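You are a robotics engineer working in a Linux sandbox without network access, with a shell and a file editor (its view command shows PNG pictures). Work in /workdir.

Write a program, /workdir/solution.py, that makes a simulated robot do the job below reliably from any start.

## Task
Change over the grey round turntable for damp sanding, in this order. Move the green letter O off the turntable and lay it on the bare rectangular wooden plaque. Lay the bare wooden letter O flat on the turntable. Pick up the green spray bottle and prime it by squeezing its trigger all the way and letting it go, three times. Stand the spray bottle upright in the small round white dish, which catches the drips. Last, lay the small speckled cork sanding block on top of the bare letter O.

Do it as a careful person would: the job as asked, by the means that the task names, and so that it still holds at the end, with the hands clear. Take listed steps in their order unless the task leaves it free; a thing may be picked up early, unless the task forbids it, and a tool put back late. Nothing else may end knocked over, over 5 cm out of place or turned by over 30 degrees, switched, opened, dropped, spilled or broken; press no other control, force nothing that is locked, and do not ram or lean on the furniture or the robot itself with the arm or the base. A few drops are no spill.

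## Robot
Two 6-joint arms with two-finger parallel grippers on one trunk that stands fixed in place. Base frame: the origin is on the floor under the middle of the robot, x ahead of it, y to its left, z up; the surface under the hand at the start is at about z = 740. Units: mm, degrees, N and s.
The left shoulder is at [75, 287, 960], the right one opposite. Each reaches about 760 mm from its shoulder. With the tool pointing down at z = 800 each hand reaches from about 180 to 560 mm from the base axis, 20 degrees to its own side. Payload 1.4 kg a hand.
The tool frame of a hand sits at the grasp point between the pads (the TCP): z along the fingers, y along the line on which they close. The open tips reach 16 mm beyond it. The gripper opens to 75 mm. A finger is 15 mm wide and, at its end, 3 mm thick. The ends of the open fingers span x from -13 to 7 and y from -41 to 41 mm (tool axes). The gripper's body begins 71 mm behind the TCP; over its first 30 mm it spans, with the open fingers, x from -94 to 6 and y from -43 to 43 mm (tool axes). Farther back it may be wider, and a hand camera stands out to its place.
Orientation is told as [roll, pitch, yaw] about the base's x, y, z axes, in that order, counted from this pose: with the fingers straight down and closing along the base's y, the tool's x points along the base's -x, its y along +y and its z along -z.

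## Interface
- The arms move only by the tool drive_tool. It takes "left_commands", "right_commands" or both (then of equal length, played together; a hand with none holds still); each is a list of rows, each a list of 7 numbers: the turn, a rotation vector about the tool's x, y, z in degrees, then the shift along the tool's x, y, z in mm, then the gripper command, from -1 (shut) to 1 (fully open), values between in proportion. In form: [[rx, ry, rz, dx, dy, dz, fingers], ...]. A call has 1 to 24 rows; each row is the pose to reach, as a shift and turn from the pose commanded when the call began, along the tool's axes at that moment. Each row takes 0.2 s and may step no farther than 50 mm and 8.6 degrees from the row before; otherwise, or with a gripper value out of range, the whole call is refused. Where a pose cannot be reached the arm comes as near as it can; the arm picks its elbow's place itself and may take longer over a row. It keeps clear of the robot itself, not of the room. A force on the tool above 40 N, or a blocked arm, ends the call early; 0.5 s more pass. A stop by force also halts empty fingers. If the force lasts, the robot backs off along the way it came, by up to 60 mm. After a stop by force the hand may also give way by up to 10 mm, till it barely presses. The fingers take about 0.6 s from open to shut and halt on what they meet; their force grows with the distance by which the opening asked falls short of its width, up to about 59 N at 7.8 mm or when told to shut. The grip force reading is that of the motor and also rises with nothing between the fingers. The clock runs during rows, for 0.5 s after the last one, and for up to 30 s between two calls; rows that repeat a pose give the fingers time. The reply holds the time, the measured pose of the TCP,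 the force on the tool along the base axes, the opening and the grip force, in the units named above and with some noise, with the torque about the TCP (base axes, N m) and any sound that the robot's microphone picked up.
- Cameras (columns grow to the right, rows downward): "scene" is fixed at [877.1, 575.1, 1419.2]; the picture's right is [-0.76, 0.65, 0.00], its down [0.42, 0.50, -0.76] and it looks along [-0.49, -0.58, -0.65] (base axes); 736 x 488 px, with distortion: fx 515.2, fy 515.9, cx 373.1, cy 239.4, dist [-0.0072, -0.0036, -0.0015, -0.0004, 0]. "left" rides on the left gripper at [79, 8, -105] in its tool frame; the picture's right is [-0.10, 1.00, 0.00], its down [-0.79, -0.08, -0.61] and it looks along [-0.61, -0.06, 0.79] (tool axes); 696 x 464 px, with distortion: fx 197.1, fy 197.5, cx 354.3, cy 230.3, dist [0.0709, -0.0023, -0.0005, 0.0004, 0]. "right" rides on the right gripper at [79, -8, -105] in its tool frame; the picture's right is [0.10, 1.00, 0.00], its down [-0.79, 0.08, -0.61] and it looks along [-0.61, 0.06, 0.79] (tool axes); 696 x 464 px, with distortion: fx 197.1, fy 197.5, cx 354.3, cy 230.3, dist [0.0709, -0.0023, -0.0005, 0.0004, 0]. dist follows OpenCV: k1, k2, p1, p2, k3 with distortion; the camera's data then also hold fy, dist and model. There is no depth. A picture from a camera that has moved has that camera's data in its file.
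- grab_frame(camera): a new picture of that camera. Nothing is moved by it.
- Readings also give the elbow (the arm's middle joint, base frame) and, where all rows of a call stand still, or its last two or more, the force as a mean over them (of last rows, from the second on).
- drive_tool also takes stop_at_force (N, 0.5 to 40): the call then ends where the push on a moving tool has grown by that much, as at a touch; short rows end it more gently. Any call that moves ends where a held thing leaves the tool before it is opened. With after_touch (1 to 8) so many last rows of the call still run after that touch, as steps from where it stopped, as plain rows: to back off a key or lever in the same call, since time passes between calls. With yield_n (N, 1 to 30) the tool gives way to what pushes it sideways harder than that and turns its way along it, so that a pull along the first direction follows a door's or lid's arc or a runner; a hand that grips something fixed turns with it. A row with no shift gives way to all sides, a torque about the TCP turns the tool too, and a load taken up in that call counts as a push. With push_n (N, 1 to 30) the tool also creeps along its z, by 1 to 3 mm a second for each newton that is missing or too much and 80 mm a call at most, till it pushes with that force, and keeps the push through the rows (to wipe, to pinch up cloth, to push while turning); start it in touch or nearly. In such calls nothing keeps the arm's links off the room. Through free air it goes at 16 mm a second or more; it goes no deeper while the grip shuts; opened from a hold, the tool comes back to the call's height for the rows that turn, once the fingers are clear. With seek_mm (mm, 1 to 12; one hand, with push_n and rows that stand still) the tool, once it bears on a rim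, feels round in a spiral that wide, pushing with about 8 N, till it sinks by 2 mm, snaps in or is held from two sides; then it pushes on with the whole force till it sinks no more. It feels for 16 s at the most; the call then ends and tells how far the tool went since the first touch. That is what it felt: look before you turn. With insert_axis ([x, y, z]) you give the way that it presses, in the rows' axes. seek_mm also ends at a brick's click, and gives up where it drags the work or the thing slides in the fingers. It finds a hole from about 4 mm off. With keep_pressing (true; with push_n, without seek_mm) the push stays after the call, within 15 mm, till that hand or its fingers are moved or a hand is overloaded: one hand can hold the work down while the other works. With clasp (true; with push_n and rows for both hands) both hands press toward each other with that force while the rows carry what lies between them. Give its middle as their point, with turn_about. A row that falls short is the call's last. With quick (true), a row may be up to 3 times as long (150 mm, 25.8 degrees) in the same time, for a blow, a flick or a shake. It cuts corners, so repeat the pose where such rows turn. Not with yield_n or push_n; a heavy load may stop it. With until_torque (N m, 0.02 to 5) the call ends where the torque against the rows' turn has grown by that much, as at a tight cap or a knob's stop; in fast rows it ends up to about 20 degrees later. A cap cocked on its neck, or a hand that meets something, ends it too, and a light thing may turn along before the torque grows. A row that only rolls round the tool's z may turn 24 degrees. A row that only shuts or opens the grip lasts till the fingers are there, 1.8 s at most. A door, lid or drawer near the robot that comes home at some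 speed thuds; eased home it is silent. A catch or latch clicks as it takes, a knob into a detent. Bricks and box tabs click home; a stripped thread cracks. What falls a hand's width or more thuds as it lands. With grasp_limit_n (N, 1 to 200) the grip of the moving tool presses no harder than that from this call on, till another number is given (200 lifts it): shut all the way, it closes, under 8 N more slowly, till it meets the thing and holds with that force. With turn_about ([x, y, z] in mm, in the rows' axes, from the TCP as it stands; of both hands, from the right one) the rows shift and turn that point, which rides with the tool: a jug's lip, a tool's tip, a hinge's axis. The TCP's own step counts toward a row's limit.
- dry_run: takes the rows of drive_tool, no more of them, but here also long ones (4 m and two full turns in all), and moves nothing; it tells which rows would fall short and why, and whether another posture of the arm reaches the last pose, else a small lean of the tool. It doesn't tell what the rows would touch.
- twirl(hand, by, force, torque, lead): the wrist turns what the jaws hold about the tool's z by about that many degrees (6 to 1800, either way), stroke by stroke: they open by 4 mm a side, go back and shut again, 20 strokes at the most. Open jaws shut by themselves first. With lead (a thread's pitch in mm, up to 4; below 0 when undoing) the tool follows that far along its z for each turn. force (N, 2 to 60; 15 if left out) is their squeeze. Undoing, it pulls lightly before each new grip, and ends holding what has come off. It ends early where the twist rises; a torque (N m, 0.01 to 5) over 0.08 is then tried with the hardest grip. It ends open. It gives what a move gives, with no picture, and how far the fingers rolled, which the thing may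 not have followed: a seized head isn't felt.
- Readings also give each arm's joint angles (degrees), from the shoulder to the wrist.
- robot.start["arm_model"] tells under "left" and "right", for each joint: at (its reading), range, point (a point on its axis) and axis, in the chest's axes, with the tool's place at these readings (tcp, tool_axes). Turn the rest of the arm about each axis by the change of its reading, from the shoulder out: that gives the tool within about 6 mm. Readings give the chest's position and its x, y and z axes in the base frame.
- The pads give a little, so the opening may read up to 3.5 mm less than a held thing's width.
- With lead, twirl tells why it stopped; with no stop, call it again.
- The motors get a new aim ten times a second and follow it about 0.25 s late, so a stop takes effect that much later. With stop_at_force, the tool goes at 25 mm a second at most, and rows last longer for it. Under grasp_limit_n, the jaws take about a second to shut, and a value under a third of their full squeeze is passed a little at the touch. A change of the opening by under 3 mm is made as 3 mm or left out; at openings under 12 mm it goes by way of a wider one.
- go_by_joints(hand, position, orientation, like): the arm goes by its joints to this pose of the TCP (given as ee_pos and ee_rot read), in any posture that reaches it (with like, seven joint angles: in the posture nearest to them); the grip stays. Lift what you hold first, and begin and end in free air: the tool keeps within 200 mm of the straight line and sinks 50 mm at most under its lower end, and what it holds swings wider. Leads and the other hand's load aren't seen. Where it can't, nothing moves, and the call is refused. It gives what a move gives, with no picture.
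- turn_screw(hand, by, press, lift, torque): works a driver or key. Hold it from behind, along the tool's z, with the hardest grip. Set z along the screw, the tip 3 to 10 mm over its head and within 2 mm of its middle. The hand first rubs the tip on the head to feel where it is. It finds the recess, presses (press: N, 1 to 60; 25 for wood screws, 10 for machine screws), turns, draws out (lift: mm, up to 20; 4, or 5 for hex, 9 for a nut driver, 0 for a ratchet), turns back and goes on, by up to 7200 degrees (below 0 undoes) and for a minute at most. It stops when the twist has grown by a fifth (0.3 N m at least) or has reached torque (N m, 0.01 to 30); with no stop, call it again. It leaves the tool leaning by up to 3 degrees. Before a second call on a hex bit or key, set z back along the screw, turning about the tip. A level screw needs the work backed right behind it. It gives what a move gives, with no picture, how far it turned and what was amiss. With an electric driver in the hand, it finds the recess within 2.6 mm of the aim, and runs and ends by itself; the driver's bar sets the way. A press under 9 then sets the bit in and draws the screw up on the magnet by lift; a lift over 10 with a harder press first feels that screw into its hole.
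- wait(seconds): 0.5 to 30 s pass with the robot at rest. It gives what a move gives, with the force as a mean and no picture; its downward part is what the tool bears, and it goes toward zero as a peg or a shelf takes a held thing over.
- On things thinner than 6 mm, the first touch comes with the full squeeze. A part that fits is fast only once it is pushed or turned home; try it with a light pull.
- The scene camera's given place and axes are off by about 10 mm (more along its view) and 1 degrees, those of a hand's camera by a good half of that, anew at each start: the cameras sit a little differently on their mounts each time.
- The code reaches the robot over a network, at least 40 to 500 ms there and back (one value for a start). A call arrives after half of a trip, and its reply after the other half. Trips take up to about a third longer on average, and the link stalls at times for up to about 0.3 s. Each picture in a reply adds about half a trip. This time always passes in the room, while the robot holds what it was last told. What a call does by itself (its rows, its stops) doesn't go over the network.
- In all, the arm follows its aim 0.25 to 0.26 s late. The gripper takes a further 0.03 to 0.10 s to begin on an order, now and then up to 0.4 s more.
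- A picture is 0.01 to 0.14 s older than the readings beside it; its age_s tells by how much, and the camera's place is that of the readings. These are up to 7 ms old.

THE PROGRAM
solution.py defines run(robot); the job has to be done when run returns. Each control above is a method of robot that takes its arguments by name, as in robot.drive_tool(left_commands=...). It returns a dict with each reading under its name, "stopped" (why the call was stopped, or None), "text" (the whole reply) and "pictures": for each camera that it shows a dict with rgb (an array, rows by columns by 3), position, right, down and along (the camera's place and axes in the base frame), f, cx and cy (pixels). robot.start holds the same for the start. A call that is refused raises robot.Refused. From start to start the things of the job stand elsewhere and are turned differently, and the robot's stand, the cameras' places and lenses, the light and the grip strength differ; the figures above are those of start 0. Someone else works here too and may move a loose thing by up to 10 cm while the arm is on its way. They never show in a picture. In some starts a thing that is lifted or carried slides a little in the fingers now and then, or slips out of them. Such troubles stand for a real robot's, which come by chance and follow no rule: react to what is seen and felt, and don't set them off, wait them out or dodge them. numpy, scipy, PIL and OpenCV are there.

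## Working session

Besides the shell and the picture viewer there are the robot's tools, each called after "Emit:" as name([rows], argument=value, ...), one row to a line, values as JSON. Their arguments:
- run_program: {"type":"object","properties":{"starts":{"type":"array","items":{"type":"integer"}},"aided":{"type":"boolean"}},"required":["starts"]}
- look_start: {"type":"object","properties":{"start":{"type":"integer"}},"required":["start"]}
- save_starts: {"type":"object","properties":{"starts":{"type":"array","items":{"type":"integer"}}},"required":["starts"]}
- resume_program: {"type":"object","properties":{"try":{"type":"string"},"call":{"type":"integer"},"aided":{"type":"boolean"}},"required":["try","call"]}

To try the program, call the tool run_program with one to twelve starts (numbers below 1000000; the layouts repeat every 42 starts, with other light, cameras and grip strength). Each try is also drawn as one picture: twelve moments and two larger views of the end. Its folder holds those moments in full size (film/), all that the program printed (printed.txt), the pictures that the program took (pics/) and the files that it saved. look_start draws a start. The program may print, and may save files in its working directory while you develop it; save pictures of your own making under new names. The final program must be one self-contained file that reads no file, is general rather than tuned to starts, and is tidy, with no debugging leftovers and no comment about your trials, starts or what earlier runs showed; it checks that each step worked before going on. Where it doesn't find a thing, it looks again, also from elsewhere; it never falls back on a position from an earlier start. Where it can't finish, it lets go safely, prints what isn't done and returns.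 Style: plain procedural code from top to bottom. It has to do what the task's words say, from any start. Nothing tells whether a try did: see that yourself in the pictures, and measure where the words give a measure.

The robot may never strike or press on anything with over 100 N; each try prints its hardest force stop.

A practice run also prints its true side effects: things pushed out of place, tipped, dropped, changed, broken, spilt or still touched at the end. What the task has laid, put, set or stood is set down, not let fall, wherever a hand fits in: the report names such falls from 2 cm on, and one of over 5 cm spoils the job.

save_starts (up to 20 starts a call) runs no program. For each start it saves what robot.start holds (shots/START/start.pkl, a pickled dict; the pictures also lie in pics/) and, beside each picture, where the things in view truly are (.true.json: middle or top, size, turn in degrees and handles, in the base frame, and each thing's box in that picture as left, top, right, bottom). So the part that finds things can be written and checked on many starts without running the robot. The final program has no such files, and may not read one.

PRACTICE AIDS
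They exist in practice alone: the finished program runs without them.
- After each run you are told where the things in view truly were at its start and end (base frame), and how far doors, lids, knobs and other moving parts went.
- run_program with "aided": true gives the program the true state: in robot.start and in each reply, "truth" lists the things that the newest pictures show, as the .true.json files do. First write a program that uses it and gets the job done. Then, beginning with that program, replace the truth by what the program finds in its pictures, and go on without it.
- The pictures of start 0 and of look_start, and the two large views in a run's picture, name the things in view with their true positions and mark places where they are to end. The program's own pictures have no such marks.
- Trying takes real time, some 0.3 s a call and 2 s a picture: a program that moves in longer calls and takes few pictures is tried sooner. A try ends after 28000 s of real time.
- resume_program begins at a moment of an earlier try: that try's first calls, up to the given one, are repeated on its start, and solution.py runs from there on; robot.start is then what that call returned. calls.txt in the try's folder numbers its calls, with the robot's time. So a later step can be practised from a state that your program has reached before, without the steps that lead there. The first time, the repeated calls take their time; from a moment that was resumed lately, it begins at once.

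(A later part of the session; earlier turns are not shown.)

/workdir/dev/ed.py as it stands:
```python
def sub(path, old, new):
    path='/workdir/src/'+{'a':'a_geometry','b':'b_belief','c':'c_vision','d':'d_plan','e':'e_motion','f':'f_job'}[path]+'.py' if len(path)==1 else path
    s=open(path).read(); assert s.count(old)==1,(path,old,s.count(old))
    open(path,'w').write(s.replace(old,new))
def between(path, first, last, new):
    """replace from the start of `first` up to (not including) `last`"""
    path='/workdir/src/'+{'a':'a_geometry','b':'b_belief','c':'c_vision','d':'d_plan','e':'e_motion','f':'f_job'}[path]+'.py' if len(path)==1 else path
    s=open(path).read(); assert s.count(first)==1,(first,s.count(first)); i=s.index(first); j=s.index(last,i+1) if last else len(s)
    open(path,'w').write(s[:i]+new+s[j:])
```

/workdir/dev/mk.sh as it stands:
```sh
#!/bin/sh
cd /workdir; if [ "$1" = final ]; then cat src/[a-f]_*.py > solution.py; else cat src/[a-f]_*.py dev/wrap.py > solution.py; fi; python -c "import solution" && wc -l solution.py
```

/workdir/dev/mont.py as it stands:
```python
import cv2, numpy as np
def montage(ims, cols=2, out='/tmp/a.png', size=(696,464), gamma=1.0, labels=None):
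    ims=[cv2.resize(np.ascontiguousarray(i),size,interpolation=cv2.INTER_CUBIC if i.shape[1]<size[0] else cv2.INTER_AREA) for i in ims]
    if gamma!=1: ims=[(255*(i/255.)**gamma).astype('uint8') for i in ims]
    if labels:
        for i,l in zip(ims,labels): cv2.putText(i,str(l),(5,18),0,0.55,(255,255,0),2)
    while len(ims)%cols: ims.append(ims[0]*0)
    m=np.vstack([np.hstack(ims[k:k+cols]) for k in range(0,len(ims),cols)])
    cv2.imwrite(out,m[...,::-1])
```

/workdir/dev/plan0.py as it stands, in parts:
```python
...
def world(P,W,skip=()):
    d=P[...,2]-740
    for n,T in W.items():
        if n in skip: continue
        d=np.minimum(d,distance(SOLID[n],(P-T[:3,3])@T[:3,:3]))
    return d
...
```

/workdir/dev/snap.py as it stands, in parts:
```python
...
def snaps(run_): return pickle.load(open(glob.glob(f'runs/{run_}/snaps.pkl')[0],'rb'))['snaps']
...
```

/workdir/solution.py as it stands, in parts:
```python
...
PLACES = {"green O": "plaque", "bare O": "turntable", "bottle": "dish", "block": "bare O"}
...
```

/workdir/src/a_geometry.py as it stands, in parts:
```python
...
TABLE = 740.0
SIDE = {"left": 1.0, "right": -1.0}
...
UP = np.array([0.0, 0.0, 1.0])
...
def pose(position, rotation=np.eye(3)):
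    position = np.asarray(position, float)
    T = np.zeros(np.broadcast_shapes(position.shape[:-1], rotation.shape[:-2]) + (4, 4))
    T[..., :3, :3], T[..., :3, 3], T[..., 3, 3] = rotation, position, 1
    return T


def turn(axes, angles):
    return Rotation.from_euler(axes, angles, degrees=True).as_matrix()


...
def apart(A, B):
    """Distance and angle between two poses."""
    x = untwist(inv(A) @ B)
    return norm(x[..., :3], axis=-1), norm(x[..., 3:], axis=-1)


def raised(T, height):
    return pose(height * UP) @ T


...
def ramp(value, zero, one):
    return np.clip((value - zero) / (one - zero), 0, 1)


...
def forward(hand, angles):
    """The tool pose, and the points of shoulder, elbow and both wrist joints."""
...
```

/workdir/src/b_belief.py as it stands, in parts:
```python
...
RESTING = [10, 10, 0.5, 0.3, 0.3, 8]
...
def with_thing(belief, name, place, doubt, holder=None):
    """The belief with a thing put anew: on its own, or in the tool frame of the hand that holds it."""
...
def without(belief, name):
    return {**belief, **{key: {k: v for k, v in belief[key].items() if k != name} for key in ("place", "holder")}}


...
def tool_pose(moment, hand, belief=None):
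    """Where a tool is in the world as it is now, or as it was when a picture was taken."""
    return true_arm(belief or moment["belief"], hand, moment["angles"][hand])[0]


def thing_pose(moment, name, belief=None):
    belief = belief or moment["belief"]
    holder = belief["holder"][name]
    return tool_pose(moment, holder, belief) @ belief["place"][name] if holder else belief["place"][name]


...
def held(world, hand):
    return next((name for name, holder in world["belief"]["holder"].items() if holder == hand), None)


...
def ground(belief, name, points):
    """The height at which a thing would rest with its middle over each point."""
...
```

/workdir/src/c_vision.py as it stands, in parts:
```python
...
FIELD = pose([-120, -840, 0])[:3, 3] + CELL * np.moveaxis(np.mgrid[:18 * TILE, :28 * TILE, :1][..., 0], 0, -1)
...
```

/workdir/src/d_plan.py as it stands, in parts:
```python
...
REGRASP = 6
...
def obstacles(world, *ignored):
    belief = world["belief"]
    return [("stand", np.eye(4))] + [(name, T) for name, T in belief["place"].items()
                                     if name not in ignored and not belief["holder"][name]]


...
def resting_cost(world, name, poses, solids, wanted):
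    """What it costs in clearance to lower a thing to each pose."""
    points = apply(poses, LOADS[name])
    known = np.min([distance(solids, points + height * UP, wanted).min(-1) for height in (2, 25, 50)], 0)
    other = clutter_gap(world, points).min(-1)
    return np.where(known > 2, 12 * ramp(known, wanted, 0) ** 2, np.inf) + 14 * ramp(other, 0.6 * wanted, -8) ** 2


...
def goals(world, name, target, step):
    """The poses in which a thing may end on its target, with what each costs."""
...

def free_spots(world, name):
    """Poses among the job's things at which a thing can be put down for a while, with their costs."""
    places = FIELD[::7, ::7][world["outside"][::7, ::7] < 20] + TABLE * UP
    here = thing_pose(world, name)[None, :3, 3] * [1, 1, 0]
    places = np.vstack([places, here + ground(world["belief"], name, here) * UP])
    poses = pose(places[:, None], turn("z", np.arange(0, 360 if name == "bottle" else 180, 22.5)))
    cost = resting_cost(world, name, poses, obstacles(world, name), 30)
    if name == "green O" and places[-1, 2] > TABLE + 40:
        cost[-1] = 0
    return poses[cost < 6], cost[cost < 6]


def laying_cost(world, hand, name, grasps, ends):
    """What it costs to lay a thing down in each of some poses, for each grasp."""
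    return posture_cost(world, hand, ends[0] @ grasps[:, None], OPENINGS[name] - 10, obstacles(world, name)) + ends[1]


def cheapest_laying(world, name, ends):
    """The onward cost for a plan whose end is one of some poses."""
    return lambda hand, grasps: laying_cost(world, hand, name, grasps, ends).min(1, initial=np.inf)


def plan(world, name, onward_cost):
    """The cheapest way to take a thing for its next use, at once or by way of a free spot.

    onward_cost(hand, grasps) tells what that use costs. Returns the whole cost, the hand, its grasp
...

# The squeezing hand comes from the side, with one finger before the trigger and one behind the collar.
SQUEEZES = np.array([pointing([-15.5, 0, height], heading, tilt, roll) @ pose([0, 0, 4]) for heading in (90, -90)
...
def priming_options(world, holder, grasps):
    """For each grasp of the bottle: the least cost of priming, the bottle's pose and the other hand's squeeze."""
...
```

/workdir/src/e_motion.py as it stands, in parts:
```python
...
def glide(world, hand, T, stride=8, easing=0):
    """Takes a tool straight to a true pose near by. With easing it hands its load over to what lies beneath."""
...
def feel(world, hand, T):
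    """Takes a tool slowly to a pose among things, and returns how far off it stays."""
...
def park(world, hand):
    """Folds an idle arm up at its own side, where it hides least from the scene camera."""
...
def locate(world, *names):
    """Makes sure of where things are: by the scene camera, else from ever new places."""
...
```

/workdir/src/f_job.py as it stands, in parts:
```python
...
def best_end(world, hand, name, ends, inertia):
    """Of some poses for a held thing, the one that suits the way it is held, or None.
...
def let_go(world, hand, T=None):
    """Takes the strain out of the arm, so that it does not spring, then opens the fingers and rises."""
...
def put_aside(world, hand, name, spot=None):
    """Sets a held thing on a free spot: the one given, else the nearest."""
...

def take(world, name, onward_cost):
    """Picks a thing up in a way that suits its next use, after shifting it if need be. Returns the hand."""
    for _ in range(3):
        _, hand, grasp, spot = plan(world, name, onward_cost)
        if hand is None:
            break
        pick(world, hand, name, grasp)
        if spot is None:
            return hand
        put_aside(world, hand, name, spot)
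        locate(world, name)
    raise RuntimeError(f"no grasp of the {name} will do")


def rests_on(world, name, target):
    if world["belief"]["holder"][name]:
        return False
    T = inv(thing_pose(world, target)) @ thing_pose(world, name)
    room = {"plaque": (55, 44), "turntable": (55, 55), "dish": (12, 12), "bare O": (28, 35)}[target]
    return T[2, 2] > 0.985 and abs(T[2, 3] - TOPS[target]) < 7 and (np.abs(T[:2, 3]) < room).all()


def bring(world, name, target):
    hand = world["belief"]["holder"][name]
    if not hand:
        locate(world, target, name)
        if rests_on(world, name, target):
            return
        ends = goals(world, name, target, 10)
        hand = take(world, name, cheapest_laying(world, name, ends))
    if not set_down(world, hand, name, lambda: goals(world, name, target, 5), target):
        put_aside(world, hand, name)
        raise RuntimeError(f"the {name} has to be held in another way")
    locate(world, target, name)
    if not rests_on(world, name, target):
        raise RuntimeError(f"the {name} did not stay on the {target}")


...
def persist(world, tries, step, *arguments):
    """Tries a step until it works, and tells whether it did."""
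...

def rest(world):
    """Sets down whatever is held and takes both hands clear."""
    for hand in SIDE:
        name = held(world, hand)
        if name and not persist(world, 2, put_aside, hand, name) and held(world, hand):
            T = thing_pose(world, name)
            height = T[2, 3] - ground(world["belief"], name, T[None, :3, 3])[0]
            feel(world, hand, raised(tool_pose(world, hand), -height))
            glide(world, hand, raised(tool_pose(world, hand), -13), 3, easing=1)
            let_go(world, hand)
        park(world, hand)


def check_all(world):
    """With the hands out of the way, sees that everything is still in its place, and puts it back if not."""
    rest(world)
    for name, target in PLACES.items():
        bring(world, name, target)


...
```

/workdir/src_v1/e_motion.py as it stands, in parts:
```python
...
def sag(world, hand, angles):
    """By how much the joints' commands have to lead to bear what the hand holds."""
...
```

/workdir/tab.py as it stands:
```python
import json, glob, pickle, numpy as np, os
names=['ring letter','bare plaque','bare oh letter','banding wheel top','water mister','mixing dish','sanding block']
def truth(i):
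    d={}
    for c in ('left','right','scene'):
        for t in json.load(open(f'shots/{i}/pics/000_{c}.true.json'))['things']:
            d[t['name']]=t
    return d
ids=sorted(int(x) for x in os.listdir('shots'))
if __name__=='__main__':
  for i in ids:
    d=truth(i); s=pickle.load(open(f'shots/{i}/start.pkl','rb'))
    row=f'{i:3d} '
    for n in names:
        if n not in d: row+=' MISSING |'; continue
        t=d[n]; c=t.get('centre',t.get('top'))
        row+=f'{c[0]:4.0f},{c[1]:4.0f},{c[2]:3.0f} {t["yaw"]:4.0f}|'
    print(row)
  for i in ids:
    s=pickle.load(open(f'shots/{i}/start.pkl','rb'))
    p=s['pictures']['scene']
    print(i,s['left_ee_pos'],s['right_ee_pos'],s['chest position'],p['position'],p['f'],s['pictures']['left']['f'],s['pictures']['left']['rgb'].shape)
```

View /tmp/a.png

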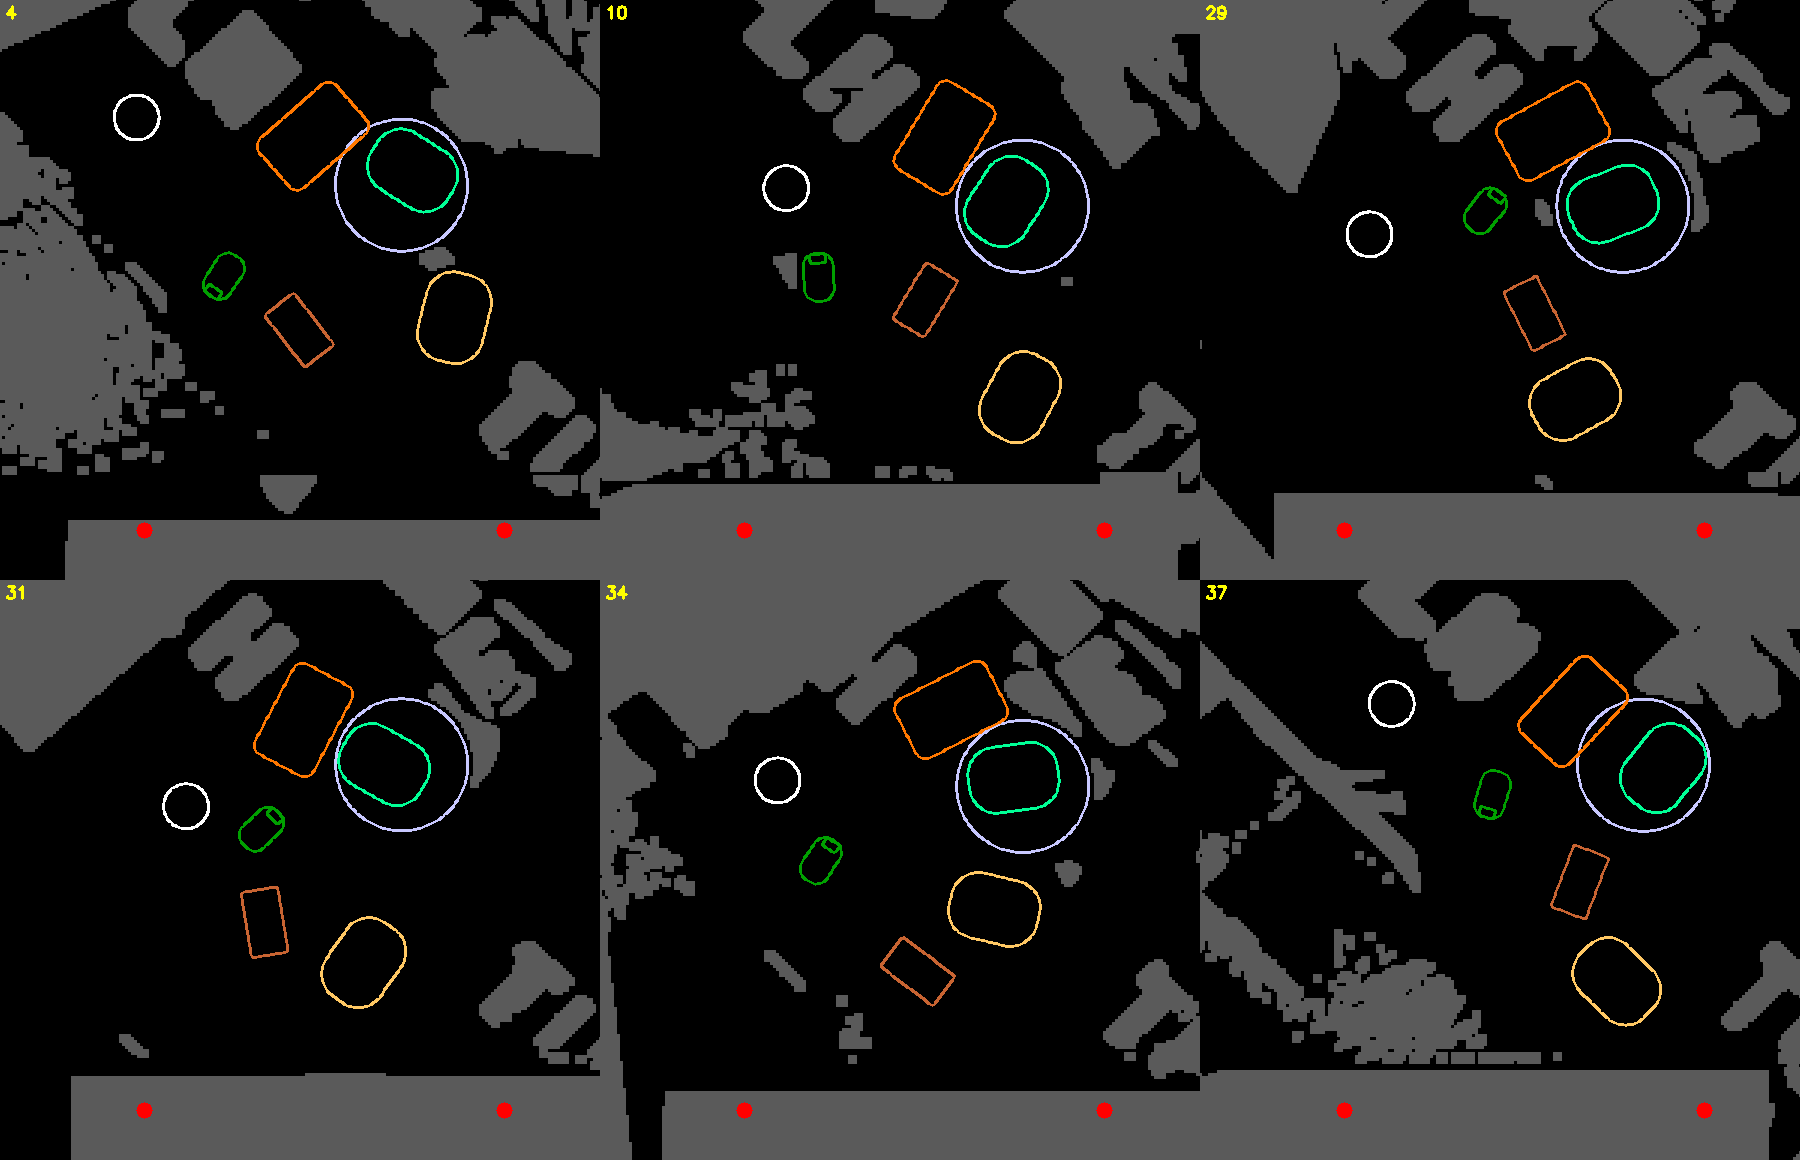

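```bash
cd /workdir; export OMP_NUM_THREADS=1; cat > /tmp/e3.py <<'E'
import sys; sys.path.insert(0,'dev')
from ed import *
between('d','def free_spots','def laying_cost','''def free_spots(world, name):
    """Poses near the job's things at which a thing can be put down for a while, with their costs."""
    step, margin, headings = (10, 170, np.arange(0, 360, 30)) if name == "bottle" else (7, 20, np.arange(0, 180, 22.5))
    places = FIELD[::step, ::step][world["outside"][::step, ::step] < margin] + TABLE * UP
    here = thing_pose(world, name)[None, :3, 3] * [1, 1, 0]
    places = np.vstack([places, here + ground(world["belief"], name, here) * UP])
    poses = pose(places[:, None], turn("z", headings))
    cost = resting_cost(world, name, poses, obstacles(world, name), 30) + 6 * ramp(poses[..., 0, 3], 260, 200)
    if name == "green O" and places[-1, 2] > TABLE + 40:
        cost[-1] = 0
    return poses[cost < 6], cost[cost < 6]


def spots_out_of_the_way(world):
    """Free spots for the bottle, which cost the more the nearer they are to the arms' ways to the other things."""
    poses, cost = free_spots(world, "bottle")
    ways = np.array([(1 - share) * np.array([60, 300 * side]) + share * thing_pose(world, name)[:2, 3]
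                     for side in SIDE.values() for name in ("turntable", "plaque", "bare O") for share in (0.5, 0.65, 0.8, 1)])
    cost = cost + 20 * ramp(norm(poses[:, None, :2, 3] - ways, axis=-1).min(1), 230, 60)
    cost = cost + 5 * ramp(norm(poses[:, :2, 3] - thing_pose(world, "dish")[:2, 3], axis=1), 180, 100)
    cheapest = np.argsort(cost)[:400]
    return poses[cheapest], cost[cheapest]


''')
sub('d','''# The squeezing hand comes''','''def bottle_in_the_way(world, name, target):
    """Whether it is the bottle that makes a thing hard to bring to its target."""
    def cost(case):
        return plan(case, name, cheapest_laying(case, name, goals(case, name, target, 10)))[0]

    usual = cost(world)
    return usual > 14 and usual > cost({**world, "belief": without(world["belief"], "bottle")}) + 6


# The squeezing hand comes''')
sub('f','''        ends = goals(world, name, target, 10)
        hand = take(world, name, cheapest_laying(world, name, ends))
''','''        if "bottle" not in world["touched"] and bottle_in_the_way(world, name, target):
            stand_bottle_aside(world)
        hand = take(world, name, cheapest_laying(world, name, goals(world, name, target, 10)))
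''')
sub('f','''def rests_on(''','''def stand_bottle_aside(world):
    locate(world, "bottle")
    spots = spots_out_of_the_way(world)
    hand = take(world, "bottle", cheapest_laying(world, "bottle", spots))
    put_aside(world, hand, "bottle", best_end(world, hand, "bottle", spots, 0.002))
    locate(world, "bottle")


def rests_on(''')
sub('f','''def bring(world, name, target):
    hand = world["belief"]["holder"][name]
''','''def bring(world, name, target):
    hand = world["belief"]["holder"][name]
    put_down_all(world, name)
''')
between('f','def rest(world)','def check_all','''def rest(world):
    """Sets down whatever is held, where it is if nothing else works, and takes both hands clear."""
    persist(world, 2, put_down_all)
    for hand in SIDE:
        name = held(world, hand)
        if name:
            T = thing_pose(world, name)
            feel(world, hand, raised(tool_pose(world, hand), ground(world["belief"], name, T[None, :3, 3])[0] - T[2, 3]))
            glide(world, hand, raised(tool_pose(world, hand), -13), 3, easing=1)
            let_go(world, hand)
        park(world, hand)


''')
sub('f','''def take(world, name''','''def put_down_all(world, but=None):
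    for hand in SIDE:
        if held(world, hand) not in (None, but):
            put_aside(world, hand, held(world, hand))


def take(world, name''')
E
python /tmp/e3.py
cat > dev/t8.py <<'E'
import sys; sys.path.insert(0,'dev')
from load import *
def desc(T):
    z=T[:3,2]; return 't%.0f'%(np.degrees(np.arccos(-z[2])))
def bend(g): return '*' if abs(g[0,1])<0.99 else ''
def move(w,name,onward,ends):
    out=''
    for stage in range(3):
        c,hand,grasp,spot=plan(w,name,onward)
        if hand is None: return out+'NONE ',None,None
        out+=f'{c:.0f}{hand[0]}{bend(grasp) if "O" in name else ""}{desc(thing_pose(w,name)@grasp)} '
        if spot is None: break
        out+='@%.0f '%spot[2,3]; w['belief']=with_thing(w['belief'],name,spot,RESTING)
    if ends is not None:
        c=laying_cost(w,hand,name,grasp[None],ends)[0]
        if not np.isfinite(c.min()): return out+'NOLAY ',hand,grasp
        w['belief']=with_thing(w['belief'],name,ends[0][c.argmin()],RESTING)
    return out,hand,grasp
def job(i):
    w=pickle.load(open(f'/tmp/w{i}.pkl','rb')); out=f'{i:2d} '; t=time.time(); moved=False
    for name,target in PLACES.items():
        if 'O' in name and not moved and bottle_in_the_way(w,name,target):
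            sp=spots_out_of_the_way(w); moved=True; out+='ASIDE '+move(w,'bottle',cheapest_laying(w,'bottle',sp),sp)[0]+'%s '%thing_pose(w,'bottle')[:2,3].round().astype(int)
        ends=goals(w,name,target,10); on=cheapest_laying(w,name,ends)
        if name=='bottle':
            o,hand,g=move(w,name,lambda arm,gs: priming_options(w,arm,gs)[0]+np.minimum(on(arm,gs),REGRASP+2),None)
            out+=o
            if hand: out+='p%.0f '%priming_options(w,hand,g[None])[0][0]; c=laying_cost(w,hand,name,g[None],ends)[0]; out+='d%.0f '%c.min(); w['belief']=with_thing(w['belief'],name,ends[0][c.argmin()],RESTING)
        else: out+=move(w,name,on,ends)[0]
        if name=='green O':
            r=inv(thing_pose(w,target))@thing_pose(w,name); out+='>%.0f,%.0f a%.0f '%(*r[:2,3],abs(np.degrees(np.arctan2(r[1,0],r[0,0]))%180-90))
        out+='| '
    return out+'%.0fs'%(time.time()-t)
if __name__=='__main__':
    from multiprocessing import Pool
    for l in Pool(2).imap(job,[int(a) for a in sys.argv[1:] if a.isdigit()] or [i for i in ids if i<42]): print(l,flush=True)
E
time python dev/t8.py
```

```text
 0 18r*t56 >0,9 a10 | 0rt27 | 1lt50 p0 d0 | 1rt36 | 7s
 1 9lt56 >12,18 a40 | 1rt47 | 0lt45 p0 d0 | 2rt52 | 3s
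 2 10lt60 >0,3 a10 | 0rt36 | 4lt75 p1 d1 | 7rt52 | 3s
 3 10rt27 @799 4lt60 >0,-3 a0 | 0rt36 | 1lt60 p0 d0 | 6lt27 @740 0rt36 | 9s
 4 ASIDE 3lt35 [580 310] 12rt47 @740 6lt52 >-12,9 a0 | 0rt36 | 3lt75 p1 d0 | 0rt47 | 5s
 5 9rt36 @740 3lt52 >12,0 a0 | 0rt27 | 2lt65 p1 d0 | 0rt42 | 9s
 6 4lt60 >-0,9 a0 | 6rt52 | 1lt40 p1 d0 | 5rt52 | 2s
 7 7rt60 >12,-6 a0 | 0rt27 | 2rt70 p1 d0 | 0rt42 | 5s
 8 2lt56 >0,-21 a0 | 0rt47 | 3lt45 p0 d0 | 2rt47 | 4s
 9 10rt36 @740 4lt47 >-24,12 a10 | 0rt27 | 1lt55 p0 d0 | 0rt42 | 9s
10 ASIDE 0lt25 [480 360] 9lt60 >12,-9 a10 | 3rt15 | 2lt45 p2 d0 | 1rt42 | 3s
11 2lt56 >0,-3 a0 | 0rt27 | 4lt70 p1 d0 | 0rt42 | 6s
12 0lt36 >0,0 a0 | 0lt27 | 3lt30 p3 d0 | 5lt36 | 7s
13 13l*t36 >-0,-3 a0 | 0lt36 | 4lt45 p4 d0 | 1lt36 | 13s
14 ASIDE 0lt40 [580 360] 10rt47 @740 4lt52 >-12,0 a0 | 0rt36 | 7lt75 p1 d3 | 0rt47 | 7s
15 ASIDE 0lt50 [430 360] 6lt60 >12,-9 a0 | 0rt27 | 0lt45 p0 d0 | 0rt42 | 4s
16 7lt60 >0,0 a0 | 2rt52 | 1lt40 p1 d0 | 5rt52 | 2s
17 9rt56 >-12,6 a80 | 0rt27 | 1lt45 p1 d0 | 0rt36 | 4s
18 12rt60 >0,-9 a70 | 3rt15 | 3lt55 p3 d0 | 1rt42 | 6s
19 20r*t56 >0,-3 a0 | 0rt36 | 8rt45 @740 2lt55 p1 d0 | 0rt36 | 11s
20 11rt56 >-12,3 a70 | 0rt27 | 1lt40 p1 d0 | 7rt15 | 9s
21 1lt36 >0,0 a10 | 0lt0 | 0lt45 p0 d0 | 1lt15 | 7s
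22 12rt60 >0,-3 a30 | 0rt36 | 1lt50 p0 d0 | 0rt36 | 11s
23 14rt56 @799 6lt60 >0,0 a0 | 0rt36 | 6rt45 @740 0lt45 p0 d0 | 7rt47 | 12s
24 10rt36 @799 4lt60 >0,0 a0 | 0rt36 | 3lt40 p3 d0 | 0rt36 | 8s
25 12rt60 >-12,0 a50 | 5rt52 | 1lt40 p1 d0 | 3rt52 | 10s
26 1lt36 >0,3 a0 | 0lt15 | 7lt45 p4 d0 | 0lt27 | 9s
27 10rt47 >12,-9 a60 | 0rt27 | 3lt50 p3 d0 | 0rt27 | 12s
29 ASIDE 1lt50 [480 410] 19lt64 >-24,6 a10 | 0rt27 | 2lt35 p2 d0 | 0rt42 | 7s
30 16rt60 >-12,-12 a60 | 0rt27 | 3lt35 p3 d0 | 0rt42 | 10s
31 ASIDE 2lt45 [630 360] 13rt47 @740 6lt52 >-12,3 a10 | 0rt42 | 2lt45 p2 d0 | 0rt47 | 7s
32 2lt47 >0,-15 a10 | 0lt27 | 0lt45 p0 d0 | 4lt15 | 7s
33 0lt15 >0,0 a0 | 0lt15 | 3lt35 p3 d0 | 0lt15 | 11s
34 42r*t56 >-36,-3 a20 | 0rt36 | 3lt50 p3 d0 | 0rt36 | 9s
35 0lt42 >-0,12 a0 | 0rt47 | 2lt45 p2 d0 | 2lt47 | 4s
36 0rt15 >0,0 a0 | 1rt15 | 1rt45 p1 d0 | 0rt0 | 13s
37 ASIDE 7lt75 [730 360] 32r*t56 >36,-18 a20 | 1rt42 | 5lt75 p1 d0 | 0rt47 | 4s
38 11rt60 >-12,12 a20 | 0rt27 | 4lt45 p4 d0 | 0rt36 | 8s
39 4lt42 >0,0 a0 | 0lt27 | 1lt45 p1 d0 | 5lt15 | 10s
40 0lt27 >0,0 a0 | 0lt15 | 1lt40 p1 d0 | 0lt15 | 12s
41 0lt36 >0,0 a0 | 0lt0 | 2lt40 p1 d0 | 1lt15 | 12s
real	2m39.760s
user	4m50.972s
sys	0m11.744s
```

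```bash
cd /workdir; dev/mk.sh
```

```text
1790 solution.py
```

Emit:
run_program(starts=[1,2,3,4], aided=true)

```text
start 1: the program ran to its end; ended at 426 s after 170 calls; force stops 0; side effects: none; picture: runs/012_start1/film.png
truly, at the start (base frame, mm): ring letter middle [626.0, 18.0, 813.0], turned -170.0 degrees; bare plaque middle [670.0, 169.0, 749.0], turned 9.0 degrees; bare oh letter middle [507.0, -190.0, 755.0], turned -83.0 degrees; banding wheel top top [640.0, 10.0, 798.0], turned -90.0 degrees; water mister middle [445.0, 98.0, 852.0], turned 96.0 degrees; small spray bottle trigger middle [448.0, 67.0, 920.0], turned to -0.0 degrees (shut 0.0, open 20.0); mixing dish middle [419.0, 363.0, 754.0], turned 143.0 degrees; sanding block middle [293.0, -114.0, 755.0], turned 82.0 degrees; mosaic letter middle [518.0, -527.0, 755.0], turned -90.0 degrees; stencilled tee letter middle [515.0, -401.0, 755.0], turned -90.0 degrees; stencilled serif letter middle [413.0, -693.0, 755.0], turned -90.0 degrees; bare aitch letter middle [590.0, 335.0, 755.0], turned -93.0 degrees
truly, at the end (base frame, mm): ring letter middle [679.0, 188.0, 773.0], turned -121.0 degrees; bare plaque middle [672.0, 168.0, 749.0], turned 8.0 degrees; bare oh letter middle [640.0, 11.0, 813.0], turned -75.0 degrees; banding wheel top top [640.0, 10.0, 798.0], turned -87.0 degrees; water mister middle [431.0, 358.0, 861.0], turned -178.0 degrees; small spray bottle trigger middle [463.0, 357.0, 928.0], turned to -0.0 degrees (shut 0.0, open 20.0); mixing dish middle [420.0, 363.0, 754.0], turned 143.0 degrees; sanding block middle [647.0, 11.0, 844.0], turned 177.0 degrees; stencilled serif letter middle [413.0, -693.0, 755.0], turned -90.0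 degrees; mosaic letter middle [518.0, -527.0, 755.0], turned -90.0 degrees; stencilled tee letter middle [515.0, -401.0, 755.0], turned -90.0 degrees; bare ell letter middle [590.0, 479.0, 755.0], turned -90.0 degrees
truly, parts that move: small spray bottle trigger turns from 0 (shut) to 20 (open) degrees: -0 at the start, -0 to 20 on the way, -0 at the end; banding wheel head turns from 0 (shut) to 360 (open) degrees: -0 at the start, -0 to 3.2 on the way, 3 at the end; glue gun trigger turns from 0 (shut) to 22 (open) degrees: -0 at the start, -0 to -0 on the way, -0 at the end; glue gun switch slides from 0 (shut) to 16 (open) mm: 0 at the start, 0 to 0 on the way, 0 at the end
The turntable is changed over.

start 2: the program ran to its end; ended at 520 s after 234 calls; force stops 0; side effects: none; picture: runs/012_start2/film.png
truly, at the start (base frame, mm): ring letter middle [584.0, -195.0, 813.0], turned 47.0 degrees; bare plaque middle [657.0, 8.0, 749.0], turned -46.0 degrees; bare oh letter middle [386.0, -273.0, 755.0], turned 77.0 degrees; banding wheel top top [601.0, -163.0, 798.0], turned -135.0 degrees; water mister middle [560.0, 185.0, 852.0], turned -135.0 degrees; small spray bottle trigger middle [581.0, 207.0, 920.0], turned to -0.0 degrees (shut 0.0, open 20.0); mixing dish middle [748.0, 258.0, 754.0], turned -132.0 degrees; sanding block middle [299.0, 29.0, 755.0], turned 20.0 degrees; jar lid middle [319.0, -624.0, 819.0], turned 160.0 degrees; stencilled tee letter middle [222.0, -365.0, 755.0], turned -135.0 degrees; mosaic letter middle [135.0, -457.0, 755.0], turned -135.0 degrees; sage paint jar middle [319.0, -624.0, 782.0], turned 160.0 degrees; tub lid middle [81.0, -632.0, 789.0], turned 171.0 degrees; grey paintbrush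 middle [457.0, -532.0, 746.0], turned -57.0 degrees; filler tub middle [81.0, -632.0, 765.0], turned 171.0 degrees; crumpled glove middle [423.0, -648.0, 746.0]
truly, at the end (base frame, mm): ring letter middle [658.0, 18.0, 773.0], turned -135.0 degrees; bare plaque middle [657.0, 8.0, 749.0], turned -46.0 degrees; bare oh letter middle [602.0, -159.0, 813.0], turned 102.0 degrees; water mister middle [747.0, 262.0, 861.0], turned -179.0 degrees; small spray bottle trigger middle [777.0, 267.0, 929.0], turned to -0.0 degrees (shut 0.0, open 20.0); mixing dish middle [738.0, 256.0, 754.0], turned -135.0 degrees; sanding block middle [606.0, -157.0, 844.0], turned 9.0 degrees; jar lid middle [319.0, -624.0, 819.0], turned 160.0 degrees; sage paint jar middle [319.0, -624.0, 782.0], turned 160.0 degrees; mosaic letter middle [135.0, -457.0, 755.0], turned -135.0 degrees; tub lid middle [81.0, -632.0, 789.0], turned 171.0 degrees; stencilled tee letter middle [222.0, -365.0, 755.0], turned -135.0 degrees; filler tub middle [81.0, -632.0, 765.0], turned 171.0 degrees; black paintbrush middle [263.0, -789.0, 829.0], turned -174.0 degrees; jar lid middle [114.0, -775.0, 805.0], turned -142.0 degrees; grey paintbrush middle [457.0, -532.0, 746.0], turned -57.0 degrees
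truly, parts that move: small spray bottle trigger turns from 0 (shut) to 20 (open) degrees: -0 at the start, -0 to 20 on the way, -0 at the end; banding wheel head turns from 0 (shut) to 360 (open) degrees: 0 at the start, -0.9 to 1.1 on the way, 1.1 at the end; glue gun trigger turns from 0 (shut) to 22 (open) degrees: -0 at the start, -0 to -0 on the way, -0 at the end; glue gun switch slides from 0 (shut) to 16 (open) mm: 0 at the start, 0 to 0 on the way, 0 at the end
Trouble: the green O is not where it was
Trouble: the left arm stopped in row 2 (left hand): the arm was blocked; the commanded pose is now the measured one
The turntable is changed over.

start 3: the program ran to its end; ended at 428 s after 221 calls; force stops 0; side effects: none; picture: runs/012_start3/film.png
truly, at the start (base frame, mm): ring letter middle [582.0, -170.0, 813.0], turned 100.0 degrees; bare plaque middle [698.0, 8.0, 749.0], turned 134.0 degrees; bare oh letter middle [284.0, -106.0, 755.0], turned -150.0 degrees; banding wheel top top [601.0, -163.0, 798.0], turned -135.0 degrees; water mister middle [487.0, 198.0, 852.0], turned -139.0 degrees; small spray bottle trigger middle [510.0, 218.0, 920.0], turned to -0.0 degrees (shut 0.0, open 20.0); mixing dish middle [691.0, 291.0, 754.0], turned -17.0 degrees; sanding block middle [517.0, 14.0, 755.0], turned 109.0 degrees; jar lid middle [319.0, -624.0, 819.0], turned 160.0 degrees; stencilled tee letter middle [222.0, -365.0, 755.0], turned -135.0 degrees; mosaic letter middle [135.0, -457.0, 755.0], turned -135.0 degrees; sage paint jar middle [319.0, -624.0, 782.0], turned 160.0 degrees; grey paintbrush middle [457.0, -532.0, 746.0], turned -57.0 degrees; crumpled glove middle [423.0, -648.0, 746.0]; black paintbrush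 middle [263.0, -789.0, 829.0], turned -174.0 degrees; crumpled glove middle [428.0, -718.0, 745.0]
truly, at the end (base frame, mm): ring letter middle [706.0, 7.0, 773.0], turned 45.0 degrees; bare plaque middle [699.0, 7.0, 749.0], turned 134.0 degrees; bare oh letter middle [601.0, -162.0, 813.0], turned 106.0 degrees; water mister middle [701.0, 285.0, 861.0], turned 179.0 degrees; small spray bottle trigger middle [732.0, 281.0, 929.0], turned to -0.0 degrees (shut 0.0, open 20.0); mixing dish middle [692.0, 291.0, 754.0], turned -17.0 degrees; sanding block middle [601.0, -162.0, 844.0], turned 16.0 degrees; jar lid middle [319.0, -624.0, 819.0], turned 160.0 degrees; sage paint jar middle [319.0, -624.0, 782.0], turned 160.0 degrees; mosaic letter middle [135.0, -457.0, 755.0], turned -135.0 degrees; stencilled tee letter middle [222.0, -365.0, 755.0], turned -135.0 degrees; tub lid middle [81.0, -632.0, 789.0], turned 171.0 degrees; filler tub middle [81.0, -632.0, 765.0], turned 171.0 degrees; black paintbrush middle [263.0, -789.0, 829.0], turned -174.0 degrees; grey paintbrush middle [457.0, -532.0, 746.0], turned -57.0 degrees; jar lid middle [114.0, -775.0, 805.0], turned -142.0 degrees
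truly, parts that move: small spray bottle trigger turns from 0 (shut) to 20 (open) degrees: -0 at the start, -0 to 20 on the way, -0 at the end; banding wheel head turns from 0 (shut) to 360 (open) degrees: -0 at the start, -1.5 to 1.2 on the way, -1.5 at the end; glue gun trigger turns from 0 (shut) to 22 (open) degrees: -0 at the start, -0 to -0 on the way, -0 at the end
Trouble: the block is not where it was
The turntable is changed over.

start 4: the program ran to its end; ended at 515 s after 239 calls; force stops 0; side effects: none; picture: runs/012_start4/film.png
truly, at the start (base frame, mm): ring letter middle [661.0, -146.0, 813.0], turned -32.0 degrees; bare plaque middle [718.0, 20.0, 749.0], turned -49.0 degrees; bare oh letter middle [416.0, -215.0, 755.0], turned -104.0 degrees; water mister middle [492.0, 164.0, 852.0], turned 146.0 degrees; small spray bottle trigger middle [517.0, 146.0, 920.0], turned to -0.0 degrees (shut 0.0, open 20.0); mixing dish middle [748.0, 313.0, 754.0], turned 11.0 degrees; sanding block middle [395.0, 43.0, 755.0], turned -142.0 degrees; jar lid middle [355.0, -589.0, 819.0], turned 160.0 degrees; mosaic letter middle [170.0, -421.0, 755.0], turned -135.0 degrees; stencilled tee letter middle [257.0, -330.0, 755.0], turned -135.0 degrees; sage paint jar middle [355.0, -589.0, 782.0], turned 160.0 degrees; tub lid middle [117.0, -596.0, 789.0], turned 171.0 degrees; filler tub middle [117.0, -596.0, 765.0], turned 171.0 degrees; grey paintbrush middle [492.0, -497.0, 746.0], turned -57.0 degrees; black paintbrush middle [298.0, -753.0, 829.0], turned -174.0 degrees; crumpled glove middle [458.0, -613.0, 746.0]
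truly, at the end (base frame, mm): ring letter middle [712.0, 35.0, 773.0], turned -134.0 degrees; bare plaque middle [718.0, 20.0, 749.0], turned -49.0 degrees; bare oh letter middle [636.0, -127.0, 813.0], turned -103.0 degrees; water mister middle [597.0, 307.0, 852.0], turned 178.0 degrees; small spray bottle trigger middle [628.0, 306.0, 920.0], turned to -0.0 degrees (shut 0.0, open 20.0); mixing dish middle [745.0, 313.0, 754.0], turned 11.0 degrees; sanding block middle [395.0, 43.0, 755.0], turned -142.0 degrees; jar lid middle [355.0, -589.0, 819.0], turned 160.0 degrees; tub lid middle [117.0, -596.0, 789.0], turned 171.0 degrees; sage paint jar middle [355.0, -589.0, 782.0], turned 160.0 degrees; mosaic letter middle [170.0, -421.0, 755.0], turned -135.0 degrees; filler tub middle [117.0, -596.0, 765.0], turned 171.0 degrees; black paintbrush middle [298.0, -753.0, 829.0], turned -174.0 degrees; stencilled tee letter middle [257.0, -330.0, 755.0], turned -135.0 degrees; jar lid middle [149.0, -739.0, 805.0], turned -142.0 degrees; bottle cap middle [207.0, -846.0, 934.0], turned -164.0 degrees
truly, parts that move: small spray bottle trigger turns from 0 (shut) to 20 (open) degrees: -0 at the start, -0 to 20 on the way, -0 at the end; banding wheel head turns from 0 (shut) to 360 (open) degrees: 0 at the start, -0.4 to 0 on the way, -0.3 at the end; glue gun trigger turns from 0 (shut) to 22 (open) degrees: -0 at the start, -0 to -0 on the way, -0 at the end; glue gun switch slides from 0 (shut) to 16 (open) mm: 0 at the start, 0 to 0 on the way, 0 at the end
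Trouble: the left arm stopped in row 10 (left hand): the arm was blocked; the commanded pose is now the measured one
Trouble: the left arm stopped in row 10 (left hand): the arm was blocked; the commanded pose is now the measured one
Trouble: the left arm stopped in row 3 (left hand): the arm was blocked; the commanded pose is now the measured one
Trouble: the left arm stopped in row 8 (left hand): the arm was blocked; the commanded pose is now the measured one
Trouble: the left arm stopped in row 3 (left hand): the arm was blocked; the commanded pose is now the measured one
Trouble: the left arm stopped in row 8 (left hand): the arm was blocked; the commanded pose is now the measured one
Trouble: the left arm stopped in row 8 (left hand): the arm was blocked; the commanded pose is now the measured one
Trouble: the left arm stopped in row 8 (left hand): the arm was blocked; the commanded pose is now the measured one
Trouble: the left arm stopped in row 8 (left hand): the arm was blocked; the commanded pose is now the measured one
Trouble: the left arm stopped in row 7 (left hand): the arm was blocked; the commanded pose is now the measured one
Trouble: the left arm stopped in row 4 (left hand): the arm was blocked; the commanded pose is now the measured one
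Trouble: the left arm stopped in row 4 (left hand): the arm was blocked; the commanded pose is now the measured one
Not done: stand the bottle in the dish; lay the block on the bare O; check that all of it holds
```

```bash
cd /workdir; export OMP_NUM_THREADS=1; n=$(grep -n -m1 blocked runs/012_start4/log.txt | cut -d: -f1); sed -n "$((n-14)),$((n+22))p" runs/012_start4/log.txt | sed -e 's/  */ /g' | cut -c1-190; echo; n=$(grep -n -m1 blocked runs/012_start2/log.txt | cut -d: -f1); sed -n "$((n-8)),$((n+5))p" runs/012_start2/log.txt | sed -e 's/  */ /g' | cut -c1-190
```

```text
163 358.9 drive r 6 [ 421.8 -112.3 960.8] w 75.0 f 0.0 [ 2.4 -0.5 -1.9] 
163 358.9 < squeeze_trigger ['right'] True 0.0s
164 360.9 drive r 6 [ 418.2 -111.8 960.6] w 50.5 f 50.6 [ 2.7 -1.9 0. ] 
165 363.0 drive r 6 [ 421.5 -112.9 962.2] w 75.0 f 0.0 [ 2.6 -2.2 -0.3] 
165 363.0 < squeeze_trigger ['right'] True 0.0s
166 365.4 drive r 9 [ 420.9 -179.8 980. ] w 75.0 f 0.2 [-4.7 3.3 0.4] 
166 365.4 < glide ['right'] miss [0.6 0.7 1.5] 0.3deg 0.0s
167 365.4 look#58 right bot | tur gre bot bar dis pla blo | (2,1,0) bot(-1,2,0 t2/1) 0.9s
168 367.4 < route ['right'] n 24 gap 24 0.0s
169 372.9 drive r 24 [ 241.8 -516.6 1049.6] w 75.0 f 0.0 [ 3. -1. 1.3] 
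170 373.7 drive r 1 [ 223.8 -525.2 1058.1] w 75.0 f 0.0 [ 3.6 -3.2 3.9] 
170 373.7 < travel ['right'] [ 233.6 -506.8 1050. ] h-50 t20 miss [0.1 0.5 0.2] 0.0s
171 374.5 < route ['left'] n 34 gap 11 0.0s
172 380.0 drive l 24 [ 715.2 137.1 1121.7] w 23.8 f 51.3 [-6.6 0.8 -7.3] 
173 383.2 drive l 10 [753.7 318.4 994.1] w 23.8 f 50.6 [ 2.9 -0.9 -0.7] stopped in row 10 (left hand): the arm was blocked; the commanded pose 
173 383.2 !! travel RuntimeError('the left arm stopped in row 10 (left hand): the arm was blocked; the commanded pose is now the measured one')
173 383.2 !! set_down RuntimeError('the left arm stopped in row 10 (left hand): the arm was blocked; the commanded pose is now the measured one')
174 386.3 drive l 10 [ 747.8 318. 1022.5] w 23.8 f 50.5 [ 0.7 -0.5 -2.7] stopped in row 10 (left hand): the arm was blocked; the commanded pose 
174 386.3 !! lift RuntimeError('the left arm stopped in row 10 (left hand): the arm was blocked; the commanded pose is now the measured one')
174 386.3 !! get_clear RuntimeError('the left arm stopped in row 10 (left hand): the arm was blocked; the commanded pose is now the measured one')
174 386.3 < get_clear [] 0.0s
175 387.2 < route ['left'] n 8 gap 23 0.0s
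176 389.4 drive l 8 [ 762.4 314.9 1039.1] w 23.8 f 50.5 [13.7 -0.5 -3.5] 
176 389.4 < travel ['left'] [ 771. 318.7 1019.9] h4 t73 miss [ 1.6 -1.3 -5.5] 0.0s
177 389.4 look#59 scene bot dis | tur gre bot bar dis pla blo | (2,1,0) bot(-0,2,1 t2/2) 1.2s
178 389.4 look#60 scene dis | tur gre bot bar dis pla blo | (2,1,0) bot(-1,1,1 t2/3) 0.6s
178 389.4 < locate ['dish'] 0.7s
179 392.6 < route ['right'] n 33 gap 27 0.0s
180 398.1 drive r 24 [ 567.9 -319.9 1054.5] w 75.0 f 0.0 [-7.2 1.2 -2.5] 
181 400.5 drive r 9 [ 617.6 -133.8 1048. ] w 75.0 f 0.1 [-3. -0.8 -1.5] 
181 400.5 < travel ['right'] [ 623.5 -140.2 1024.5] h35 t55 miss [1.8 0.6 3.7] 0.0s
181 400.5 < watch_bottle ['right'] 0.1s
182 402.3 drive l 3 [757. 315.2 991.1] w 23.8 f 50.7 [-0.6 -0.5 -0.9] stopped in row 3 (left hand): the arm was blocked; the commanded pose 
182 402.3 !! glide RuntimeError('the left arm stopped in row 3 (left hand): the arm was blocked; the commanded pose is now the measured one')
182 402.3 !! home_in RuntimeError('the left arm stopped in row 3 (left hand): the arm was blocked; the commanded pose is now the measured one')
182 402.3 !! set_down RuntimeError('the left arm stopped in row 3 (left hand): the arm was blocked; the commanded pose is now the measured one')
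183 404.9 drive l 10 [ 759.6 314.8 1048.4] w 23.8 f 50.9 [-9.9 0.9 -8.1] 

165 376.8 drive r 4 [ 386.9 -48.7 1013.4] w 74.8 f 0.1 [2.7 0.9 1.7] 
165 376.8 < travel ['right'] [ 384.7 -42.1 1018.4] h88 t49 miss [1.6 0.7 1.2] 0.0s
165 376.8 < watch_bottle ['right'] 0.1s
166 378.4 drive l 4 [761.3 254.3 984.8] w 23.8 f 57.0 [11.9 -0.4 -4.2] 
166 378.4 < glide ['left'] miss [-0.2 -0.4 -8.5] 0.7deg 0.0s
167 378.4 look#63 scene bot dis | tur gre bot bar dis pla blo | (3,2,-1) bot(2,0,1 t1/1) 0.8s
168 378.4 look#64 right bot dis | bot dis blo | (3,2,-1) bot(2,-0,1 t1/1) 1.2s
168 378.4 < home_in ['left'] miss [-0.5 0.3 -9.4] 1.6deg 2.1s
169 382.9 drive l 2 [757. 254.4 959.1] w 23.8 f 57.5 [-2.6 1. -0.7] stopped in row 2 (left hand): the arm was blocked; the commanded pose 
169 382.9 !! glide RuntimeError('the left arm stopped in row 2 (left hand): the arm was blocked; the commanded pose is now the measured one')
169 382.9 !! home_in RuntimeError('the left arm stopped in row 2 (left hand): the arm was blocked; the commanded pose is now the measured one')
169 382.9 !! set_down RuntimeError('the left arm stopped in row 2 (left hand): the arm was blocked; the commanded pose is now the measured one')
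170 386.1 drive l 11 [ 755.9 254.4 1005.2] w 23.8 f 56.8 [-9.3 -0.2 -9.1] 
170 386.1 < lift ['left'] 0.0s
```

```bash
cd /workdir; export OMP_NUM_THREADS=1; cat > dev/t11.py <<'E'
import sys; sys.path.insert(0,'dev')
from load import *
rows=[]
for r in sorted(sum([glob.glob(f'runs/{a}') for a in sys.argv[1:]],[])):
    J=pickle.load(open(r+'/snaps.pkl','rb'))['joints']; big=[]
    for call,hand,q0,q,aim,n,hold,who in J:
        w={'belief':{'holder':{n:hand} if n else {},'place':{n:hold}}}
        s=sag(w,hand,q); d=apart(forward(hand,q)[0],forward(hand,aim)[0])
        rows.append((r,n,who,q-q0,aim-q,s))
        if n=='bottle': big.append((round(d[0]),round(d[1],1),call))
    print(r,sorted(big)[-5:])
for n in (None,'green O','bare O','block','bottle'):
    R=[x for x in rows if x[1]==n and x[2] in('travel','lift')]; out=str(n)+' %d'%len(R)
    for j in range(6):
        S=[x for x in R if abs(x[3][j])>1.5]
        A=np.array([[np.sign(x[3][j]),x[5][j] if n else 1] for x in S]); b=np.array([x[4][j] for x in S])
        if len(S)>3:
            c=np.linalg.lstsq(A,b,rcond=None)[0]; out+=' | f%.2f s%.2f (%.1f) e%.2f'%(*c,np.abs(A[:,1]).mean(),np.std(b-A@c))
    print(out)
E
python dev/t11.py '012_*'; grep -n -A1 -m3 'blocked' runs/012_start4/calls.txt | cut -c1-400; sed -n 173,175p runs/012_start4/calls.txt | cut -c1-300
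```

```text
runs/012_start1 [(28, np.float64(6.0), 127), (28, np.float64(6.2), 121), (30, np.float64(6.1), 124), (30, np.float64(6.3), 115), (34, np.float64(6.3), 93)]
runs/012_start2 [(74, np.float64(9.1), 170), (78, np.float64(10.6), 185), (80, np.float64(11.6), 181), (84, np.float64(11.8), 166), (89, np.float64(12.2), 184)]
runs/012_start3 [(37, np.float64(6.4), 114), (50, np.float64(8.6), 138), (51, np.float64(8.6), 144), (52, np.float64(8.9), 150), (60, np.float64(9.5), 147)]
runs/012_start4 [(65, np.float64(9.8), 214), (66, np.float64(11.2), 220), (68, np.float64(11.2), 208), (83, np.float64(11.6), 176), (84, np.float64(11.8), 191)]
None 97 | f0.20 s0.01 (1.0) e0.18 | f0.51 s0.05 (1.0) e0.28 | f0.41 s-0.02 (1.0) e0.38 | f0.30 s-0.03 (1.0) e0.30 | f0.32 s0.00 (1.0) e0.25 | f0.21 s0.02 (1.0) e0.22
green O 14 | f0.16 s0.00 (0.0) e0.05 | f0.88 s1.06 (0.8) e0.50 | f0.57 s1.11 (0.5) e0.54 | f0.30 s0.93 (1.3) e0.58 | f0.24 s1.42 (0.2) e0.12 | f0.35 s1.24 (0.3) e0.12
bare O 8 | f0.16 s0.00 (0.0) e0.02 | f0.81 s0.98 (0.7) e0.10 | f-0.07 s2.30 (0.5) e0.36 | f0.08 s1.19 (1.2) e0.41 | f0.19 s1.07 (0.3) e0.01 | f0.50 s0.28 (0.3) e0.03
block 8 | f0.12 s0.00 (0.0) e0.17 | f0.52 s0.89 (0.2) e0.59 | f-0.20 s5.22 (0.1) e0.43 | f0.06 s0.21 (0.3) e0.31 | f0.19 s0.56 (0.1) e0.09 | f0.22 s-11.61 (0.0) e0.07
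bottle 27 | f0.11 s0.00 (0.0) e0.07 | f0.24 s0.54 (2.1) e1.83 | f1.00 s1.36 (1.6) e1.70 | f1.88 s0.64 (5.3) e2.52 | f0.36 s1.13 (0.8) e0.33 | f0.28 s0.42 (0.2) e0.16
173 383.2 s drive_tool
174 386.3 s drive_tool
175 387.2 s go_by_joints
```

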